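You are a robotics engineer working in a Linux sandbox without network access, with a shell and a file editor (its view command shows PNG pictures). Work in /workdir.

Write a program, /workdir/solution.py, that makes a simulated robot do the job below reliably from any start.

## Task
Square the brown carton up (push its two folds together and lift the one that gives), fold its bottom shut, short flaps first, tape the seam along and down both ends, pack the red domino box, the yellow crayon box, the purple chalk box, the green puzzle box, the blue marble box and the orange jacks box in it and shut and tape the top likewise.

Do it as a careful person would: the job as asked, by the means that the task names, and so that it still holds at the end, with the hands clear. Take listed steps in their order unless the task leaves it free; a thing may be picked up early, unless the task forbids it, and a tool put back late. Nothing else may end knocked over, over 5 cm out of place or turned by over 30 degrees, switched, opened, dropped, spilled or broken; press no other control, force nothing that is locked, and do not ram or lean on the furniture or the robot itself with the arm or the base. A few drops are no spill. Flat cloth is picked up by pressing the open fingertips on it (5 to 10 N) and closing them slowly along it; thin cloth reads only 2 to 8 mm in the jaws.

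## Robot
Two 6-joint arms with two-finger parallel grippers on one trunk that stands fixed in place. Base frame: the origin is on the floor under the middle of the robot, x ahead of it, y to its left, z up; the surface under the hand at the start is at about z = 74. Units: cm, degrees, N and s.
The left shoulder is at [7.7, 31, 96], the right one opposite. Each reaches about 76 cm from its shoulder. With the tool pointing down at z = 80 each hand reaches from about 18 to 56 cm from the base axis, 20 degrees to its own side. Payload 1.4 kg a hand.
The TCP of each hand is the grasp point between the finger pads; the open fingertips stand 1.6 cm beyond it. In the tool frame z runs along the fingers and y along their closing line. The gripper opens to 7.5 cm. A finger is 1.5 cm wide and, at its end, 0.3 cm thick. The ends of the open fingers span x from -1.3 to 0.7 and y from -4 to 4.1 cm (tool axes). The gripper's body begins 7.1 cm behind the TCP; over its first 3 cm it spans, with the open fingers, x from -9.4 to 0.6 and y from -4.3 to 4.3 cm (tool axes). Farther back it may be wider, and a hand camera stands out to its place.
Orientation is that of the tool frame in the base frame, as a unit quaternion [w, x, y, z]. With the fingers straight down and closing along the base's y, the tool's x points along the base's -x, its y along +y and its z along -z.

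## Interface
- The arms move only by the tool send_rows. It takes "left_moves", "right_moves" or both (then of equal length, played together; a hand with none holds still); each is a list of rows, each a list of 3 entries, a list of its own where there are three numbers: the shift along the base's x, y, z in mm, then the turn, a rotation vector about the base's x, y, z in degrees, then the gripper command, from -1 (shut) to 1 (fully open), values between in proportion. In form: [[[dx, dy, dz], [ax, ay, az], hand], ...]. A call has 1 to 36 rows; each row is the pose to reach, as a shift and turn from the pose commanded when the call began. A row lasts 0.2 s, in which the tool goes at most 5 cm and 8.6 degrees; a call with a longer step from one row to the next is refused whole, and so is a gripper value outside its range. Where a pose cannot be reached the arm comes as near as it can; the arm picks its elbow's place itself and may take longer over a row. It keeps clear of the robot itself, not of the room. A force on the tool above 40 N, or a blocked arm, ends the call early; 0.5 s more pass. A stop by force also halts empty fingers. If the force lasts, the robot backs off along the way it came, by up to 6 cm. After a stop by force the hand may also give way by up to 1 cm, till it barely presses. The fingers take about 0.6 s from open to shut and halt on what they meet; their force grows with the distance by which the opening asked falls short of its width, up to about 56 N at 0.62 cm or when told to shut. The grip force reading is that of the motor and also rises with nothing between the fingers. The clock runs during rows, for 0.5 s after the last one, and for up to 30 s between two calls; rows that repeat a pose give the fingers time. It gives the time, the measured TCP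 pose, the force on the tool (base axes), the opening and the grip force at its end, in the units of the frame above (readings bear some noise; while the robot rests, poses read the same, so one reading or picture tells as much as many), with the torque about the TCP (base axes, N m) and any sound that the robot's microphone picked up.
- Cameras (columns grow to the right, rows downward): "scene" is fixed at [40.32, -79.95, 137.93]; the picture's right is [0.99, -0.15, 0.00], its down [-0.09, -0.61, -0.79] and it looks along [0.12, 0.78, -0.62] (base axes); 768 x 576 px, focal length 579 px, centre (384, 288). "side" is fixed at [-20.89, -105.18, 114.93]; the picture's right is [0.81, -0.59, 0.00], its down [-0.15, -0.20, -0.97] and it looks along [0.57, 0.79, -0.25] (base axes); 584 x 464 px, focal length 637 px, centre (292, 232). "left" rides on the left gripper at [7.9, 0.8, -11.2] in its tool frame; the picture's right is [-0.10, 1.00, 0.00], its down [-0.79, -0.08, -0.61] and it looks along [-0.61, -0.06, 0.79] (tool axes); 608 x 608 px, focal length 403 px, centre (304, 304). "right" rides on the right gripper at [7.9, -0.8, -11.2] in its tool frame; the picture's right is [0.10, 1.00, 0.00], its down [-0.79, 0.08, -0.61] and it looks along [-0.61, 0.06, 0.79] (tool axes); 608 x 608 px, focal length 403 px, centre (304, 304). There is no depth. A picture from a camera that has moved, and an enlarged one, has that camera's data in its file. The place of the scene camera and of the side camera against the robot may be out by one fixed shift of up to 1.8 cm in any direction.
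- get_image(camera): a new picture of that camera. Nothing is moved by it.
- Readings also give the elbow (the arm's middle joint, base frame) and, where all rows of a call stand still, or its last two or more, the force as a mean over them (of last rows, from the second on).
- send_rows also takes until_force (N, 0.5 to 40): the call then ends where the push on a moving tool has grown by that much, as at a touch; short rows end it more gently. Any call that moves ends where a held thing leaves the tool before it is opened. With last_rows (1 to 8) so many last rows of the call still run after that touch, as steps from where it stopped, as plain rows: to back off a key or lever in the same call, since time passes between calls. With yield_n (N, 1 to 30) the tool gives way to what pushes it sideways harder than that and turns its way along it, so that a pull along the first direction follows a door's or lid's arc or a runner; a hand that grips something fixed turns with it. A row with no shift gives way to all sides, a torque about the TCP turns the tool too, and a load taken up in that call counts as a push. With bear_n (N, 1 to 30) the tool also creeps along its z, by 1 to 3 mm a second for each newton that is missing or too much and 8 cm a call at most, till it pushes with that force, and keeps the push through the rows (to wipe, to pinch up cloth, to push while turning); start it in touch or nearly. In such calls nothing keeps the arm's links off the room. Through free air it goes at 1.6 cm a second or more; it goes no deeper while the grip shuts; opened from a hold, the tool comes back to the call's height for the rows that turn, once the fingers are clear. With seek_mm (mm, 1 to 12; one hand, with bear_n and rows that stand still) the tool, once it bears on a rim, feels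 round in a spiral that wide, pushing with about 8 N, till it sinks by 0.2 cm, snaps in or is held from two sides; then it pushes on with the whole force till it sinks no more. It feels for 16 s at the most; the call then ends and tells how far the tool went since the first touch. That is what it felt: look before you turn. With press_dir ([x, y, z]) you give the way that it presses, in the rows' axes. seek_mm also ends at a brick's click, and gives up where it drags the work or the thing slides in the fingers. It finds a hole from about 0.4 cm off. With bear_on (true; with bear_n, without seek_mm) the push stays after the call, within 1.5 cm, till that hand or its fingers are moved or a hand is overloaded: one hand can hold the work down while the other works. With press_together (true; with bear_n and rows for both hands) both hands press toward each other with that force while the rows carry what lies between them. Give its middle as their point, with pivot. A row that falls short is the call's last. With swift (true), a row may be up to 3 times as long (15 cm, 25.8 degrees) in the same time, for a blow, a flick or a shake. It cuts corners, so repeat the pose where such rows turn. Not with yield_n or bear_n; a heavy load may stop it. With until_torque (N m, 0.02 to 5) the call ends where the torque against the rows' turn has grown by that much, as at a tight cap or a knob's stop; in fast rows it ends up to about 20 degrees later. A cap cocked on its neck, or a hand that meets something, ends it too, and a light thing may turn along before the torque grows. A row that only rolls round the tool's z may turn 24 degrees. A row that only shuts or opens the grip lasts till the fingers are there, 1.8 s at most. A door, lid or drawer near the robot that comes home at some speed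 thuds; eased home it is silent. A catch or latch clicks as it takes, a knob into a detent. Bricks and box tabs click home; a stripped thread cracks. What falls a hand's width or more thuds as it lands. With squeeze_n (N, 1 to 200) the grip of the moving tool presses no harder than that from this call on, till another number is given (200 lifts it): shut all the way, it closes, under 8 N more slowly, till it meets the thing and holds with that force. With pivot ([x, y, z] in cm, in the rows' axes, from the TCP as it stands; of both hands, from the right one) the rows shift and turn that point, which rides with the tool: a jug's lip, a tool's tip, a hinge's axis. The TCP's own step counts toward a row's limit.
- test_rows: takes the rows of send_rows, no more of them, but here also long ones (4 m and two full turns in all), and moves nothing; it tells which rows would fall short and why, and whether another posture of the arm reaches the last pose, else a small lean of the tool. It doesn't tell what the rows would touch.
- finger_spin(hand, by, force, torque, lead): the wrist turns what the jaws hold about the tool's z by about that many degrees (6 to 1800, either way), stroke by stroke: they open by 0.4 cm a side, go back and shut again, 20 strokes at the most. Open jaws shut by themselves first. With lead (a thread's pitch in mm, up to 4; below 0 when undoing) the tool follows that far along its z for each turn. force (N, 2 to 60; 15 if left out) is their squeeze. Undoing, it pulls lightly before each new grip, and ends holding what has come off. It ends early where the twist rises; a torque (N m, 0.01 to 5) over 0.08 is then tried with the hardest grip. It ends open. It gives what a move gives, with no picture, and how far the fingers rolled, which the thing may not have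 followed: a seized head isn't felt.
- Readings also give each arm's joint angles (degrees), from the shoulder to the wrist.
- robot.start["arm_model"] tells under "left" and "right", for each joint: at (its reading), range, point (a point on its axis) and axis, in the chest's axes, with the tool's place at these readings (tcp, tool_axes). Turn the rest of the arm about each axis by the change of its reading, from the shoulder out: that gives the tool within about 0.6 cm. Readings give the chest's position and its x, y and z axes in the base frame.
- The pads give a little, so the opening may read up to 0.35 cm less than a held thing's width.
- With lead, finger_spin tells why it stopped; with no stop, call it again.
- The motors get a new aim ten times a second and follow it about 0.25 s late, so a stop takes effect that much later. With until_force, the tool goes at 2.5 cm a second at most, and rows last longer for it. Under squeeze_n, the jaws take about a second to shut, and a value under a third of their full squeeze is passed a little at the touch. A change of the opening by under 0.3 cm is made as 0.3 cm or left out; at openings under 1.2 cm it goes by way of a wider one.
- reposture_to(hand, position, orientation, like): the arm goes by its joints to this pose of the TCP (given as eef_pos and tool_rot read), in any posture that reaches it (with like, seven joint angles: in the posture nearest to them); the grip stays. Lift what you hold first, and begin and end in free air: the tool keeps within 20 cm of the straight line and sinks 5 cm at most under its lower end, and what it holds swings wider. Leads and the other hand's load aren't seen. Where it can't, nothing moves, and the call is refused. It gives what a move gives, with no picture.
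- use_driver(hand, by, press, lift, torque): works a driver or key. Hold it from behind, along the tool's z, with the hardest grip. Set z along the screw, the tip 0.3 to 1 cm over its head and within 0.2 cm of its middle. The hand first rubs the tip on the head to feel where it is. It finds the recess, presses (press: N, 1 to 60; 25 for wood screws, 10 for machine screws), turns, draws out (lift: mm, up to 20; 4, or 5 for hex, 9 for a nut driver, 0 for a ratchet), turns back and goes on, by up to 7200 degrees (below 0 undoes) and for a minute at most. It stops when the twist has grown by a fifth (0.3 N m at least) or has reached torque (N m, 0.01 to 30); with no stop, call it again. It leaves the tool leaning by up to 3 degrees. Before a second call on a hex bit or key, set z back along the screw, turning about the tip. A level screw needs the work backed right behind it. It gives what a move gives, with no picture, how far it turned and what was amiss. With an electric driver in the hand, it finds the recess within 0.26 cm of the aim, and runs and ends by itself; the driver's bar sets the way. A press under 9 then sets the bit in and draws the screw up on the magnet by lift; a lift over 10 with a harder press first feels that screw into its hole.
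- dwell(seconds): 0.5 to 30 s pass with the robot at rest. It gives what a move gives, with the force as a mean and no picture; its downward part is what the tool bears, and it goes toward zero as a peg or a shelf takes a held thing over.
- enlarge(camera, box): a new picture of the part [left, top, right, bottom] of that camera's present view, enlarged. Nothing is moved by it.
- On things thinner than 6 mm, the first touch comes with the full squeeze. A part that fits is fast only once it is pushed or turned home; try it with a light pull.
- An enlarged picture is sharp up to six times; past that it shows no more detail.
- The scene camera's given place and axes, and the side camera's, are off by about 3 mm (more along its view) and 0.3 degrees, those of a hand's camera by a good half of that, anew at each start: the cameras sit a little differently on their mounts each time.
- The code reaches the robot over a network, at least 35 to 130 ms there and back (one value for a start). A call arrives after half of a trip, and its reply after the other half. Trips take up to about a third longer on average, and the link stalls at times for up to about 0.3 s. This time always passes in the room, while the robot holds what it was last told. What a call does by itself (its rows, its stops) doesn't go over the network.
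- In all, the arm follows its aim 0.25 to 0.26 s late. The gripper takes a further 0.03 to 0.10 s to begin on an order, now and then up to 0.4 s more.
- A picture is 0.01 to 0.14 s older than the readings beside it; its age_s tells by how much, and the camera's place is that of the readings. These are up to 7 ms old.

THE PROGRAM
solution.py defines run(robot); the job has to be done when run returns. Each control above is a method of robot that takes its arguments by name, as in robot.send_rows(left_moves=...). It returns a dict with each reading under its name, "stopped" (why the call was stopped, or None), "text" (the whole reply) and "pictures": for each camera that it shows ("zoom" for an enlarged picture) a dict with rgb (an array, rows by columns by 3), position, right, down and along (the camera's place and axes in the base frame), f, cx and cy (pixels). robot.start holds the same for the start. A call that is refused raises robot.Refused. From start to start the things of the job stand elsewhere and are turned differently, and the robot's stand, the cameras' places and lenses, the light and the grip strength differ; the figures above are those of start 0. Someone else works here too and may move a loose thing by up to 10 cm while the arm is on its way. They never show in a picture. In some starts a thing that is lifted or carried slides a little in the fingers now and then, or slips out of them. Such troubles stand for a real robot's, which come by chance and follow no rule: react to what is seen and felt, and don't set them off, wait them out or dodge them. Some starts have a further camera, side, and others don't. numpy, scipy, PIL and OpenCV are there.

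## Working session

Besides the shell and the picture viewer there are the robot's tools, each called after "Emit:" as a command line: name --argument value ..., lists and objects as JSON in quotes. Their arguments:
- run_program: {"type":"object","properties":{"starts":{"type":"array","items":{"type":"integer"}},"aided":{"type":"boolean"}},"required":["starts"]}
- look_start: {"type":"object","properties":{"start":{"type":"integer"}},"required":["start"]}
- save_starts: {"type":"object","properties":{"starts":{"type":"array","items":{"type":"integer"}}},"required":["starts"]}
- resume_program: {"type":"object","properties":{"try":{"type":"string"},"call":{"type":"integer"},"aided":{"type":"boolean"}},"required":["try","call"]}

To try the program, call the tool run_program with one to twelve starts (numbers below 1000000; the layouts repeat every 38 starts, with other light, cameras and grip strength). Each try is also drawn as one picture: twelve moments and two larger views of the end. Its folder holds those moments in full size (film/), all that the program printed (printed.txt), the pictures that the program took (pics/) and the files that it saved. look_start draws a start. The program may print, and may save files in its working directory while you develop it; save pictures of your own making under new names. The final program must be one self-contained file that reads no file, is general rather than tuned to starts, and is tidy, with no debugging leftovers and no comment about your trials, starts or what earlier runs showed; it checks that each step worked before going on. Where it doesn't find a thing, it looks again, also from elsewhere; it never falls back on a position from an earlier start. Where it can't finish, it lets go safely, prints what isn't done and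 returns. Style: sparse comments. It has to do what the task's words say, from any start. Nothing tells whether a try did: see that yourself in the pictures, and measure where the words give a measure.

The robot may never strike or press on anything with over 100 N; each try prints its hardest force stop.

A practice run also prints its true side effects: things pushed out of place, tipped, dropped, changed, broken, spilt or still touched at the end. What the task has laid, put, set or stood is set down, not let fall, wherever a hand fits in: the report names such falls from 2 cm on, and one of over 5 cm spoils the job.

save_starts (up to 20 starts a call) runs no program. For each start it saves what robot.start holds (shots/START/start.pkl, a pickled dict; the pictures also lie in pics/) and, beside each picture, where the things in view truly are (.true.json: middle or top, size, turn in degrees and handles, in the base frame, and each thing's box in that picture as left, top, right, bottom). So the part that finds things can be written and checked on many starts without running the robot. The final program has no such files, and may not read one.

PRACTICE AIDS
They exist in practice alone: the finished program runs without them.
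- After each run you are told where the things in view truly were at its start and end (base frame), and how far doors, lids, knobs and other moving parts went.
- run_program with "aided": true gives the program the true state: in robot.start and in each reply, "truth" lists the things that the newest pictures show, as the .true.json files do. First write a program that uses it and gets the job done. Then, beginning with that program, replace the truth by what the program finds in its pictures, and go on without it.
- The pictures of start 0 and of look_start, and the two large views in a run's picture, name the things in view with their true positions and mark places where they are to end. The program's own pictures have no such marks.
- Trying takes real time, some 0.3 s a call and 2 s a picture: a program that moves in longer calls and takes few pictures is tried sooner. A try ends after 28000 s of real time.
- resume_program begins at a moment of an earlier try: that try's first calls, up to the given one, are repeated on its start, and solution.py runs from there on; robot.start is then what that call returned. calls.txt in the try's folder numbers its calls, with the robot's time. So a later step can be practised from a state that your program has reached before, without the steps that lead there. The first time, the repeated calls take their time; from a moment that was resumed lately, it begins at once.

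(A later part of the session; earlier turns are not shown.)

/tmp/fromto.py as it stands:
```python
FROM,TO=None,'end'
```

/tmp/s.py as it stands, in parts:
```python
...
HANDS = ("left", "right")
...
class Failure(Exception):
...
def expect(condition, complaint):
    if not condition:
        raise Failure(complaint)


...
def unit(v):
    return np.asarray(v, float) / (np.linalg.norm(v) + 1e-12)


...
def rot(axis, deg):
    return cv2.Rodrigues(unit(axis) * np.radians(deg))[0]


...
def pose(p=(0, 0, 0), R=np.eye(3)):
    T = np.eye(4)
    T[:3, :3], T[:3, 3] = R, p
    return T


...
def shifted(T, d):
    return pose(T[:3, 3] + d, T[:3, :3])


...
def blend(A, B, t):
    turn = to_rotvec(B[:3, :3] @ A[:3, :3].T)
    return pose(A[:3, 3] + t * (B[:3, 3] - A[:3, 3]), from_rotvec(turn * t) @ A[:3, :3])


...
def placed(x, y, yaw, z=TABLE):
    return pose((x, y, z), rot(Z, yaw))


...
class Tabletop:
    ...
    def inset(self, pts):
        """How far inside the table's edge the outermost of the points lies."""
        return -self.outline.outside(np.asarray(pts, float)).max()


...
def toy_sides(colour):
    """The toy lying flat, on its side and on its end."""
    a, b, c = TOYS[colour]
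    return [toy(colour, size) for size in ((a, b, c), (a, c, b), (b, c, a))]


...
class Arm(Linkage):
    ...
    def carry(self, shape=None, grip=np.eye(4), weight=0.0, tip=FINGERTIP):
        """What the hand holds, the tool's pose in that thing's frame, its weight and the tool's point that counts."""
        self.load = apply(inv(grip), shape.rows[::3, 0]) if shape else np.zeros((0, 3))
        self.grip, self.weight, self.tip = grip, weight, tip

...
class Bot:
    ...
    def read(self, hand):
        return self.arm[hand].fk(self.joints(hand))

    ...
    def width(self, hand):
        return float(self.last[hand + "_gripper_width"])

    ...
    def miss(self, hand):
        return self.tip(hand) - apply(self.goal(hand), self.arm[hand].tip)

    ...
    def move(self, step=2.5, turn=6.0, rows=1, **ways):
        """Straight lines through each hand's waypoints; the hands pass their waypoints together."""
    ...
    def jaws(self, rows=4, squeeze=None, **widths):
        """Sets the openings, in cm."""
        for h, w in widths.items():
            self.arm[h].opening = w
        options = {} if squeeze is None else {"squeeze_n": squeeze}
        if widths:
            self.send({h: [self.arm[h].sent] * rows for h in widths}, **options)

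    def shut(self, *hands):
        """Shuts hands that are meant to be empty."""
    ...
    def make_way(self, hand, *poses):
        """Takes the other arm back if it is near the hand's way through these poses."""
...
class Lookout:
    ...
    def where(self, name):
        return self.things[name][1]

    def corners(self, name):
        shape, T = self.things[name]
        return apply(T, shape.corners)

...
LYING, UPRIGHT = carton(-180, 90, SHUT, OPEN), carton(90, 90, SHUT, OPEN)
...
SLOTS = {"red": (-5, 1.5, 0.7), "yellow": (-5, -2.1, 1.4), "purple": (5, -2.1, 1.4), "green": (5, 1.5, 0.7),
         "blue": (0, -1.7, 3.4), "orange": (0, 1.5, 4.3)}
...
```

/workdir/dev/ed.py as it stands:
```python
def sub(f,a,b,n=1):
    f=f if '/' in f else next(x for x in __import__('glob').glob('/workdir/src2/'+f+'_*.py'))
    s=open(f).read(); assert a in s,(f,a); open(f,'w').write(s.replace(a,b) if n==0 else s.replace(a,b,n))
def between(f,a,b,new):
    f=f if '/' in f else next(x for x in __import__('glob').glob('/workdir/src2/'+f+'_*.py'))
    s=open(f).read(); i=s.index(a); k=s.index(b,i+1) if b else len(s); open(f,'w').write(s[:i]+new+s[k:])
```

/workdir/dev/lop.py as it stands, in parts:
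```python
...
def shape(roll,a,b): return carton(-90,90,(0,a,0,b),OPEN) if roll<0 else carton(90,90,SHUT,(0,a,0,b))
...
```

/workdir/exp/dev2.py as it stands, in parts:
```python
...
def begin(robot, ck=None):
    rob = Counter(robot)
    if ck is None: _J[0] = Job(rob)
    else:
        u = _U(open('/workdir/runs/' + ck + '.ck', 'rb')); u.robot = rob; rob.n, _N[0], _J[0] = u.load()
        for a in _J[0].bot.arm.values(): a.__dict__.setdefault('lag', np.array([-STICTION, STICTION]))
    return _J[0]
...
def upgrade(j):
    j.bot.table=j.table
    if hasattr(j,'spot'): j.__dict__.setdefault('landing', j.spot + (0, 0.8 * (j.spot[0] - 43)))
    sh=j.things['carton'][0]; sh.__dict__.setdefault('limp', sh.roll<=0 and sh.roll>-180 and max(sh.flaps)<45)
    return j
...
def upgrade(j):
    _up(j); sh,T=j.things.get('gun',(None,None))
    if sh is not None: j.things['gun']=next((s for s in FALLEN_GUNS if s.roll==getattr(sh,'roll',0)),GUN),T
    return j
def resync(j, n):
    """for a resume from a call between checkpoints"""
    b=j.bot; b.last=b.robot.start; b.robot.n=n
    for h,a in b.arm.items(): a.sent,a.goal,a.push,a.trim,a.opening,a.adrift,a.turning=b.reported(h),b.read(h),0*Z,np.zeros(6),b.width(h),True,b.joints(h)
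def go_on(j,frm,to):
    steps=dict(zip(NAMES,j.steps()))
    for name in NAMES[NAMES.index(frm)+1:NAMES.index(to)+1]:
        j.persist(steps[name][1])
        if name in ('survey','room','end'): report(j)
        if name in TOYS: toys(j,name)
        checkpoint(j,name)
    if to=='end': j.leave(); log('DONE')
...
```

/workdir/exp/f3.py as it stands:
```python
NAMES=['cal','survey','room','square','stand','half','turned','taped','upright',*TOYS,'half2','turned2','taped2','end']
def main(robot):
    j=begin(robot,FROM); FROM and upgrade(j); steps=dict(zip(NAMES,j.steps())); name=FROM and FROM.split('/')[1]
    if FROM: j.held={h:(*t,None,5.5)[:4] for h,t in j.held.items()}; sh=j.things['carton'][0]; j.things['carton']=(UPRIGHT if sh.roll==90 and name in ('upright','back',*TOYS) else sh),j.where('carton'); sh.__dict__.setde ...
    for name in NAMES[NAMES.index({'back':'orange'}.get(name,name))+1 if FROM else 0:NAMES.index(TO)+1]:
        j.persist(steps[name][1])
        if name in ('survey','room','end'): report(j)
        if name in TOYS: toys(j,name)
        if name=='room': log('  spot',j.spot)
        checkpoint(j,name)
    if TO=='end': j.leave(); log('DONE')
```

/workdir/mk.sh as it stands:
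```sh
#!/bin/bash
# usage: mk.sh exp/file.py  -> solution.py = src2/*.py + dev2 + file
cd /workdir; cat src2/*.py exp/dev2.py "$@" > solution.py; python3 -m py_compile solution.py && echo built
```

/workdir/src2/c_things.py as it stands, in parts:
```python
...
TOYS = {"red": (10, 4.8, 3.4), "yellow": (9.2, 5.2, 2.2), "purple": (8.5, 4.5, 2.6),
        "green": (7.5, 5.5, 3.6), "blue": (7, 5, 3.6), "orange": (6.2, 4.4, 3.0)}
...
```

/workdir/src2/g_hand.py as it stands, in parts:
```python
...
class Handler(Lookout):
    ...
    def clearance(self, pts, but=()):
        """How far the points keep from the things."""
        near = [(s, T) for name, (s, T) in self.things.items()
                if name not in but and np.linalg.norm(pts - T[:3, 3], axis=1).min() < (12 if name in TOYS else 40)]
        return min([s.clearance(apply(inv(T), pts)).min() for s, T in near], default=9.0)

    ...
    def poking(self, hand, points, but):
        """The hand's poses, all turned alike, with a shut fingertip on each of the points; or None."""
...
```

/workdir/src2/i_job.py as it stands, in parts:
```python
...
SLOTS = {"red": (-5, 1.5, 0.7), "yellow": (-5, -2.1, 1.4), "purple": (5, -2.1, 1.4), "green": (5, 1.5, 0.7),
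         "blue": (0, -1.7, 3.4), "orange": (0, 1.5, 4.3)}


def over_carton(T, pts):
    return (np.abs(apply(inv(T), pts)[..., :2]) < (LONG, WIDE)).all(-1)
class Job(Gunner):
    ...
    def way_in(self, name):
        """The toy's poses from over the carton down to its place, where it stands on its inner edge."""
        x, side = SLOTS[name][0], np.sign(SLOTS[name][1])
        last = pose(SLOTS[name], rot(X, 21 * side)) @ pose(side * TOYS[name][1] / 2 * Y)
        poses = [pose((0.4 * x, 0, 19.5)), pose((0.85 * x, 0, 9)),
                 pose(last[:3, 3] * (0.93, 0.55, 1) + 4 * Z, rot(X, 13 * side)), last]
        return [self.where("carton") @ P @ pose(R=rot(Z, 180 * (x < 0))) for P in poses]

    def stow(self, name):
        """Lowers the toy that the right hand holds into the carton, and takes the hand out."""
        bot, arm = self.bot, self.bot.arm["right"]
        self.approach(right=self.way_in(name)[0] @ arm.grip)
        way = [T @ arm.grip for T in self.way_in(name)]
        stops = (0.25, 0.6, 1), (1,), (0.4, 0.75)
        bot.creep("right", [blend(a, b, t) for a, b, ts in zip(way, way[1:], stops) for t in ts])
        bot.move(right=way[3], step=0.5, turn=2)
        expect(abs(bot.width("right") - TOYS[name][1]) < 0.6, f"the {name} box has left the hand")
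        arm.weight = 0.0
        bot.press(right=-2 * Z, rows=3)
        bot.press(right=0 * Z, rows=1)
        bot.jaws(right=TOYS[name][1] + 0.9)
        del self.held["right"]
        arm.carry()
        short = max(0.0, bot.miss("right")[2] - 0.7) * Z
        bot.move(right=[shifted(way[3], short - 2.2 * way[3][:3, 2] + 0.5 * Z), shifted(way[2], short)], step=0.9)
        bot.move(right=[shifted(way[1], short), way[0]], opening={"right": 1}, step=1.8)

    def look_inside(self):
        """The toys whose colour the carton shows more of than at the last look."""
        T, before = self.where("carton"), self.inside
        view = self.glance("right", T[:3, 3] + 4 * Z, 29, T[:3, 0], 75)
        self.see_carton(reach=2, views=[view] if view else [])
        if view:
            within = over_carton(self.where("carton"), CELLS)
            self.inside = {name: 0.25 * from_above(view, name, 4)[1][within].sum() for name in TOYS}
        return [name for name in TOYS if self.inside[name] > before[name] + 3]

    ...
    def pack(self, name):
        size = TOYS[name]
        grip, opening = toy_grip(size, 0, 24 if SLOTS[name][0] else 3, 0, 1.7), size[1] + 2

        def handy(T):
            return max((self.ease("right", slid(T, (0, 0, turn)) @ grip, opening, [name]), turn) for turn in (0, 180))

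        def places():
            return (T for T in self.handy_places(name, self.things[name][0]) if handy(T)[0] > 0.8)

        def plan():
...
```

```bash
cd /workdir && python3 - <<'E'
exec(open('/workdir/dev/ed.py').read())
sub('i','''"blue": (0, -1.7, 3.4), "orange": (0, 1.5, 4.3)}
''','''"blue": (0, -1.7, 3.4), "orange": (0, 1.5, 4.3)}
# how far off its middle a toy is gripped, so that it comes to lie nearer the end wall than the hand can go
JUT = {"red": 0.3, "yellow": 0.45, "purple": 0.75, "green": 0.95, "blue": 0, "orange": 0}
''')
sub('i','''@ P @ pose(R=rot(Z, 180 * (x < 0))) for P in poses]''','''@ P @ pose(R=rot(Z, 180 * (x < 0))) @ pose(JUT[name] * X) for P in poses]''')
sub('i','''24 if SLOTS[name][0] else 3, 0, 1.7)''','''24 if SLOTS[name][0] else 3, -JUT[name], 1.7)''')
between('i','''        bot.jaws(right=TOYS[name][1] + 0.9)''','''    def look_inside''','''        del self.held["right"]
        arm.carry()
        way = [shifted(T, max(0.0, bot.miss("right")[2] - 0.7) * Z) for T in way]
        out = [shifted(way[3], 0.5 * Z - 2.2 * way[3][:3, 2]), way[2], way[1], blend(way[1], way[0], 0.3)]
        for spare in (0.9, 2, 3):
            bot.jaws(right=min(7.5, TOYS[name][1] + spare))
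            bot.move(right=out, step=1.1)
            bot.jaws(right=1)
            if bot.width("right") < 2:
                return bot.move(right=way[0])
            # it was wedged between the fingers
            bot.move(right=[way[1], way[2], shifted(way[3], 0.7 * Z)], step=0.9)
        raise Failure(f"the {name} box does not leave the hand")

''')
E
sed -n '/def toy_grips/,/return sorted/p' src2/g_hand.py | head -0; sed -n '/def search/,/def glance/p' src2/f_look.py | head -40; grep -n "def toy_sides" -A5 src2/c_things.py | head -0; awk '$1>690 && $1<731' runs/149_start104/trace.txt | cut -c1-120 | head -0; grep -n "drag" runs/14[39]_*/trace.txt runs/13[146]_*/trace.txt | grep "draw_near.*drag:147[89]\|draw_near.*drag:14[67][0-9] .* p\[" | awk -F: '{print $1}' | uniq -c
```

```text
    def search(self, name, shapes, hands=HANDS):
        near, tried = self.where(name)[:3, 3] if name in self.things else None, []
        self.bot.shut(*(h for h in self.bot.idle() if h not in self.held))
        for view in self.sweep(hands, near):
            seen = self.scan(view, name, shapes)
            for p in self.patches(view, name)[:2] if view.camera in HANDS else []:
                if not seen and all(np.linalg.norm(p - q) > 6 for q in tried):
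                    tried.append(p)
                    closer = self.glance(view.camera, p + 4 * Z, 40)
                    seen = closer and self.scan(closer, name, shapes)
            if seen:
                self.things[name] = seen.shape, seen.T
                return
        raise Failure(f"the {name} is not to be found")

    def see_carton(self, shapes=None, guess=None, reach=1.5, turn=5.0, free=(), views=()):
        """Finds the carton near the guess, in the likeliest of these shapes. The free hands may go and look."""
        bot = self.bot
        shapes, guess = shapes or [self.things["carton"][0]], self.where("carton") if guess is None else guess
        middle = guess[:3, 3] + shapes[0].middle * Z
        bot.stand_back(apply(guess, shapes[0].corners[::3]), free)
        views = [bot.view("scene", middle, 21 + reach), *views]

        def best(reach, turn):
            return max((locate(views, shape, guess, reach, turn) for shape in shapes), key=lambda s: s.merit)

        seen = best(reach, turn)
        if not seen.sure or seen.share < 0.8 or seen.doubt > 0.15:
            idle = [h for h in bot.idle() if all(v.camera != h for v in views)]
            views += filter(None, (self.glance(h, middle, 40) if h in free else bot.view(h) for h in idle))
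            seen = best(reach, turn)
        if not seen.fair or seen.merit < 0.8:
            views[0] = bot.view("scene", middle, 36)
            near, far = best(reach, turn), best(14, 60)
            if far.fair and (not seen.fair or far.merit > near.merit + 0.1):
                seen = far
        expect(seen.fair, "the carton is not to be seen as it should be")
        self.things["carton"] = seen.shape, seen.T
        return views

      5 runs/143_start93/trace.txt
      2 runs/149_start100/trace.txt
      4 runs/149_start104/trace.txt
      2 runs/149_start109/trace.txt
      2 runs/149_start99/trace.txt
     15 runs/134_start66/trace.txt
     15 runs/134_start74/trace.txt
      5 runs/136_start78/trace.txt
     10 runs/136_start79/trace.txt
      5 runs/136_start81/trace.txt
     25 runs/136_start82/trace.txt
```

```bash
cd /workdir && python3 - <<'E'
exec(open('/workdir/dev/ed.py').read())
between('g','''        hand = min(HANDS, key=lambda h: np.linalg.norm(bot.arm[h].base - T[:3, 3]))''','''        bot.shut(hand)
        bot.make_way(hand, *path)''','''
        def options(hand):
            home = unit((bot.arm[hand].base - T[:3, 3]) * (1, 1, 0))
            ways = [far * rot(Z, a) @ home for far in (9, 6) for a in (0, 25, -25, 50, -50)]
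            offsets = (-1, -0.2, 0.6, 1.5) if name in TOYS else (-2.2,)
            if name in TOYS and shape.size != TOYS[name]:
                ways, offsets = [side * (shape.size[2] + 1) * T[:3, 1] for side in (1, -1)], (0.5,)
            ways = [way for way in ways if self.table.inset(self.corners(name) + way) > 1.5]
            ways.sort(key=lambda d: -min(2.0, *(self.clearance(self.corners(name) + t * d, [name]) for t in (0.5, 1))))
            tops = [T[:3, 3] + shape.corners[:, 2].max() * Z + off * home for off in offsets]
            return ((self.poking(hand, [top, top + way], [name]), hand, home, way) for way in ways for top in tops)

        hands = sorted(HANDS, key=lambda h: np.linalg.norm(bot.arm[h].base - T[:3, 3]))
        path, hand, home, way = next((o for h in hands for o in options(h) if o[0]), [None] * 4)
        expect(path, f"the {name} is out of reach")
''')
E
awk 'length>120' src2/*.py; sed -n 1,14p dev/V.py; grep -n "    def draw_near" -A4 src2/g_hand.py
```

```text
import glob, pickle, json, os, sys, time
for _f in sorted(glob.glob('/workdir/src2/*.py')): exec(open(_f).read())
np.set_printoptions(precision=2, suppress=True, linewidth=200)
def save(name,im): cv2.imwrite('/workdir/pics/'+name+'.png',np.ascontiguousarray(im[...,::-1]))
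def truths(s):
    T={}
    for f in glob.glob(f'/workdir/shots/{s}/pics/*.true.json'):
        d=json.load(open(f)); d=d if isinstance(d,list) else d.get('things',d)
        for t in d: T.setdefault(t['name'],t)
    return T
def flat_true(T):
    ref={'left wall':(-3.5,0),'back wall':(15,0),'right wall':(18.5,0),'front bottom flap':(0,-8.4),'front top flap':(0,8.4),'back bottom flap':(15,-8.4),'back top flap':(15,8.4),'left bottom flap':(-3.5,-8),'left top flap':(-3.5,8),'right bottom flap':(18.5,-8),'right top flap':(18.5,8)}
    A=np.array([v for k,v in ref.items() if 'brown carton '+k in T]); B=np.array([T['brown carton '+k]['centre'][:2] for k in ref if 'brown carton '+k in T])
    a,b=A-A.mean(0),B-B.mean(0); yaw=atand((a[:,0]*b[:,1]-a[:,1]*b[:,0]).sum(),(a*b).sum()); R=rot(Z,yaw)
211:    def draw_near(self, name):
212-        """Drags a thing closer that lies beyond a grip, or a toy over onto its face if it stands on a narrow side."""
213-        bot, (shape, T) = self.bot, self.things[name]
214-
215-        def options(hand):
```

```bash
cd /workdir && cat > exp/pp.py <<'E'
def main(robot):
    j=upgrade(begin(robot,'149_start104/yellow')); resync(j,775)
    j.things['carton']=UPRIGHT,j.where('carton')
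    j.things['purple']=toy_sides('purple')[1],placed(38.6,-2.2,30)
    go_on(j,'yellow','orange')
E
./mk.sh exp/pp.py
```

```text
built
```

Emit:
resume_program --try "149_start104" --call 775 --aided true

```text
start 104: the program ran to its end; ended at 1648 s after 235 calls; force stops 0; side effects: none; picture: runs/150_start104/film.png
truly, at the start (base frame, cm): brown carton middle [50.1, -8.5, 74.2], turned -105.0 degrees; red domino box middle [41.0, 20.7, 75.7], turned -34.0 degrees; brown carton inside top [46.2, -7.4, 81.8], turned -105.0 degrees; yellow crayon box middle [51.9, 18.2, 75.1], turned -89.0 degrees; purple chalk box middle [71.7, 28.0, 75.3], turned -96.0 degrees; green puzzle box middle [65.1, 7.8, 75.8], turned -74.0 degrees; blue marble box middle [63.1, 36.6, 75.8], turned 146.0 degrees; orange jacks box middle [51.9, 34.2, 75.5], turned -167.0 degrees; brown carton back bottom flap middle [38.0, -20.7, 75.1], turned to 0.0 degrees (shut 90.0, open 0.0); brown carton front bottom flap middle [42.0, -6.3, 74.2], turned to 0.0 degrees (shut 90.0, open 0.0); brown carton right bottom flap middle [37.5, -24.2, 74.4], turned to -0.0 degrees (shut 90.0, open 0.0); brown carton left bottom flap middle [43.3, -3.0, 74.8], turned to 0.0 degrees (shut 90.0, open 0.0); brown carton back wall middle [46.1, -22.9, 75.1], turned to 178.0 degrees (shut 90.0, open 0.0); brown carton right wall middle [45.2, -26.3, 74.4], turned to 2.0 degrees (shut 90.0, open 0.0); brown carton left wall middle [51.0, -5.1, 74.8], turned to 2.0 degrees (shut 90.0, open 0.0); pink gift tray middle [55.0, 72.8, 76.5], turned -90.0 degrees
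truly, at the end (base frame, cm): brown carton middle [33.0, -26.2, 78.7], turned 91.0 degrees; red domino box middle [43.6, -21.4, 76.4], turned 91.0 degrees; brown carton inside top [40.7, -26.0, 74.8], turned 91.0 degrees; yellow crayon box middle [37.0, -21.5, 75.8], turned -89.0 degrees; purple chalk box middle [37.6, -30.9, 76.2], turned 92.0 degrees; green puzzle box middle [44.3, -31.4, 76.5], turned -86.0 degrees; blue marble box middle [37.0, -25.4, 78.9], turned 92.0 degrees; orange jacks box middle [43.4, -25.3, 79.7], turned 93.0 degrees; brown carton back top flap middle [48.0, -26.0, 87.1], turned to 5.6 degrees (shut 90.0, open 0.0); brown carton front top flap middle [32.9, -26.2, 87.1], turned to -1.4 degrees (shut 90.0, open 0.0); brown carton left top flap middle [41.0, -37.3, 86.7], turned to -0.6 degrees (shut 90.0, open 0.0); brown carton right top flap middle [40.5, -14.9, 86.7], turned to -0.1 degrees (shut 90.0, open 0.0); brown carton back wall middle [48.4, -26.0, 78.7], turned to 89.5 degrees (shut 90.0, open 0.0); brown carton left wall middle [41.0, -37.3, 78.7], turned to 90.5 degrees (shut 90.0, open 0.0); brown carton right wall middle [40.5, -14.9, 78.7], turned to 90.5 degrees (shut 90.0, open 0.0); brown carton front bottom flap middle [36.8, -26.1, 74.2], turned to 90.1 degrees (shut 90.0, open 0.0)
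truly, parts that move: brown carton back bottom flap turns from 90 (shut) to 0 (open) degrees: 0 at the start, -1.6 to 90.3 on the way, 90.1 at the end; brown carton front bottom flap turns from 90 (shut) to 0 (open) degrees: 0 at the start, -1.4 to 90.3 on the way, 90.1 at the end; brown carton right bottom flap turns from 90 (shut) to 0 (open) degrees: -0 at the start, -0 to 123.3 on the way, 89.8 at the end; brown carton left bottom flap turns from 90 (shut) to 0 (open) degrees: 0 at the start, 0 to 125 on the way, 89.8 at the end; brown carton back wall turns from 90 (shut) to 0 (open) degrees: 178 at the start, 54.7 to 178 on the way, 89.5 at the end; brown carton right wall turns from 90 (shut) to 0 (open) degrees: 2 at the start, 2 to 135 on the way, 90.5 at the end; brown carton left wall turns from 90 (shut) to 0 (open) degrees: 2 at the start, 2 to 135 on the way, 90.5 at the end; brown carton back top flap turns from 90 (shut) to 0 (open) degrees: 0 at the start, -0.4 to 17 on the way, 5.6 at the end
```

```bash
cd /workdir; cut -c1-150 runs/150_start104/log.txt | grep -v "  see "; grep "draw_near\|drag" runs/150_start104/trace.txt | cut -c1-120 | head -30;  grep "stow" runs/150_start104/trace.txt | cut -c1-120 | tail -14
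```

```text
  found purple  (42.0,-7.3,32) ([41.9, -7.3, 76.2], -149.0, 90)
  found purple  (40.3,-4.8,36) ([41.9, -7.3, 76.2], -149.0, 90)
  more ['purple'] {'r': 1.8, 'p': 9.8, 'o': 1.9}
  TOY purple [ 4.8 -3.4  2. ] 1 180
CHECKPOINT purple call 834 t 1336.7 real 1039
  more ['green'] {'r': -1.2, 'p': -1.7, 'g': 19.6, 'o': -2.7}
  TOY green [5.7 3.4 2.5] 0 0
CHECKPOINT green call 898 t 1450.1 real 1129
  more ['blue'] {'y': -12.8, 'p': -2.0, 'g': 1.7, 'b': 19.6}
  TOY blue [-0.7 -3.5  4.9] -1 3
CHECKPOINT blue call 954 t 1551.0 real 1199
  more ['purple', 'orange'] {'r': -14.5, 'p': 6.9, 'g': -5.8, 'b': -1.9, 'o': 19.6}
  TOY orange [-0.7  2.8  5.7] 0 2
CHECKPOINT orange call 1010 t 1647.5 real 1265
778 draw_near:1505>travel:937 l [36.   0.2 82.1] e[-0.2 -0.1 -0.5] r1 w0.0
779 draw_near:1506>drag:1476 l [38.1 -1.8 79.5] e[-0.2 -0.  -0.3] r0 w0.0
780 drag:1477>settle:842 l [38.5 -1.8 79.7] e[ 0.2  0.  -0.2] r0 w0.0
781 draw_near:1506>drag:1478 l [38.  -1.2 78.3] e[-0.4  0.6 -0.2] r2 w0.0 p[-0. -0. -4.]
782 draw_near:1506>drag:1479 l [40.8 -5.8 78.3] e[-0.3  0.8 -0.2] r1 w0.0 p[-0. -0. -4.]
783 draw_near:1506>drag:1481 l [41.1 -6.4 78.3] e[-0.3  0.9 -0.2] r2 w0.0 p[-0. -0. -4.]
784 draw_near:1506>drag:1482 l [41.3 -6.2 78.3] e[ 0.2  0.3 -0.2] r1 w0.0 p[-0. -0. -4.]
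785 draw_near:1506>drag:1483 l [41.5 -6.3 82.4] e[ 0.4  0.3 -0.6] r1 w0.0
790 draw_near:1505>travel:937 l [39.4 -4.8 82.3] e[-0.2 -0.1 -0.2] r0 w0.0
791 draw_near:1506>drag:1476 l [41.5 -6.8 79.7] e[-0.2  0.1 -0.1] r1 w0.0
792 drag:1477>settle:842 l [41.8 -6.8 79.7] e[ 0.1  0.1 -0.1] r0 w0.0
793 draw_near:1506>drag:1478 l [41.5 -6.3 78.3] e[-0.3  0.6 -0.2] r2 w0.0 p[-0. -0. -4.]
794 draw_near:1506>drag:1479 l [37.4 -0.9 76.1] e[-1.4  1.4 -2.4] r5 w0.0 p[-0. -0. -4.]
795 draw_near:1506>drag:1481 l [39.1 -2.4 76.8] e[-1.2  1.2 -1.7] r4 w0.0 p[-0. -0. -4.]
796 draw_near:1506>drag:1482 l [37.2 -0.6 76. ] e[-1.6  1.6 -2.6] r5 w0.0 p[-0. -0. -4.]
797 draw_near:1506>drag:1483 l [38.8 -2.2 82.4] e[ 0.   0.  -0.6] r1 w0.0
947 pack:2657>stow:2534 r [ 40.5 -25.5  94.8] e[-0.1 -0.2 -0.3] r1 w0.99
991 pack:2657>stow:2519 r [ 40.8 -25.5  92.3] e[0.2 0.  0.3] r0 w4.33
992 pack:2657>stow:2519 r [ 40.6 -25.6  88.3] e[-0.  0. -0.] r0 w4.33
993 pack:2657>stow:2519 r [ 40.7 -25.7  84.2] e[ 0.1 -0.1  0.1] r0 w4.33
994 pack:2657>stow:2519 r [ 42.3 -25.5  84. ] e[-0.   0.  -0.1] r0 w4.33
995 pack:2657>stow:2519 r [ 42.9 -25.4  82.7] e[0.  0.  0.1] r0 w4.33
996 pack:2657>stow:2519 r [ 43.4 -25.3  81.1] e[-0.   0.1 -0. ] r0 w4.33
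997 pack:2657>stow:2520 r [ 43.8 -25.3  80.2] e[0.1 0.1 0. ] r0 w4.33
998 pack:2657>stow:2523 r [ 43.4 -25.3  79.8] e[-0.3  0.1 -0.3] r1 w4.33 p[-0. -0. -2.]
999 pack:2657>stow:2524 r [ 43.4 -25.3  79.8] e[-0.4  0.1 -0.3] r1 w4.31
1000 stow:2530>jaws:868 r [ 43.5 -25.3  79.8] e[-0.2  0.1 -0.3] r1 w5.32
1001 pack:2657>stow:2531 r [ 40.3 -25.7  86.9] e[-0.3 -0.1 -0.4] r1 w5.31
1002 stow:2532>jaws:868 r [ 40.4 -25.8  87.2] e[-0.2 -0.2 -0.1] r1 w1.09
1003 pack:2657>stow:2534 r [ 40.4 -25.7  94.4] e[-0.2 -0.2 -0.2] r1 w1.09
```

```bash
cd /workdir && df -h . | tail -1 && wc -l src2/*.py && awk 'length>120' src2/*.py | head && cat go.sh && cat s.sh && sed -n 1,60p dev/sheet.py
```

```text
/dev/vda        252G   55G   27G  68% /
   213 src2/a_kin.py
   298 src2/b_see.py
    80 src2/c_things.py
   431 src2/d_bot.py
    78 src2/e_cal.py
   174 src2/f_look.py
   400 src2/g_hand.py
   231 src2/h_gun.py
   834 src2/i_job.py
  2739 total
#!/bin/bash
# usage: go.sh FROM|- TO [file]
cd /workdir; f=$([ "$1" = - ] && echo None || echo "'$1'"); echo "FROM,TO=$f,'$2'" > /tmp/fromto.py; ./mk.sh ${3:-exp/f3.py} /tmp/fromto.py
[ "$1" != - ] && grep "CHECKPOINT ${1#*/} " runs/${1%/*}/log.txt
#!/bin/bash
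# summary of runs: s.sh 083 084 ...
cd /workdir; for n in "${@:-$(ls runs | tail -1 | cut -c1-3)}"; do for d in runs/${n}_*; do echo "== $d: $(grep CHECKPOINT $d/log.txt | tail -1)"; awk '/CHECKPOINT/{c=$2; next} /!! (FAIL|REACH)|ABORT|DONE|TOY|  tape /{print "  [" c "]" substr($0,1,175)}' $d/log.txt | grep -v "${EX:-zzzz}"; done; done
"""sheet.py NNN [starts]: for each try, the right hand's looks at the taped ends, and the last scene picture"""
import sys, glob, json, os, cv2, numpy as np
rows=[]
for d in sorted(glob.glob(f'/workdir/runs/{sys.argv[1]}_start*'),key=lambda d:int(d.split('start')[1])):
    if sys.argv[2:] and d.split('start')[1] not in sys.argv[2:]: continue
    ims=[]
    for f in sorted(glob.glob(d+'/pics/*_right.json'),key=lambda f:int(os.path.basename(f).split('_')[0])):
        c=json.load(open(f)); p,a=np.array(c['position']),np.array(c['along'])
        if a[1]>0.4 and p[1]<-30 and p[2]>95 and 25<p[0]<65:
            im=cv2.imread(f[:-4]+'png'); h=cv2.cvtColor(cv2.GaussianBlur(im,(0,0),2),cv2.COLOR_BGR2HSV)[:380]
            m=((h[...,0]>8)&(h[...,0]<26)&(h[...,1]>50)).astype('u1'); n,l,st,_=cv2.connectedComponentsWithStats(m)
            if n<2: continue
            x,y,w,hh,ar=st[1+st[1:,4].argmax()]
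            if ar<9000: continue
            r=max(w,hh)//2+12; cx,cy=x+w//2,y+hh//2; im=cv2.copyMakeBorder(im,400,400,400,400,0)[400+cy-r:400+cy+r,400+cx-r:400+cx+r]
            im=cv2.resize(im,(190,190),interpolation=cv2.INTER_AREA); cv2.putText(im,os.path.basename(f).split('_')[0],(2,14),0,.45,(0,0,255),1); ims.append(im)
    last=cv2.resize(cv2.imread(sorted(glob.glob(d+'/film/*.png'))[-1]),(253,190),interpolation=cv2.INTER_AREA); cv2.putText(last,d.split('_')[-1],(2,14),0,.5,(0,0,255),2)
    rows.append(np.hstack([last]+ims)); print(d,len(ims))
W=max(r.shape[1] for r in rows); cv2.imwrite('/workdir/pics/sheet.png',np.vstack([np.pad(r,((0,0),(0,W-r.shape[1]),(0,0))) for r in rows]))
```

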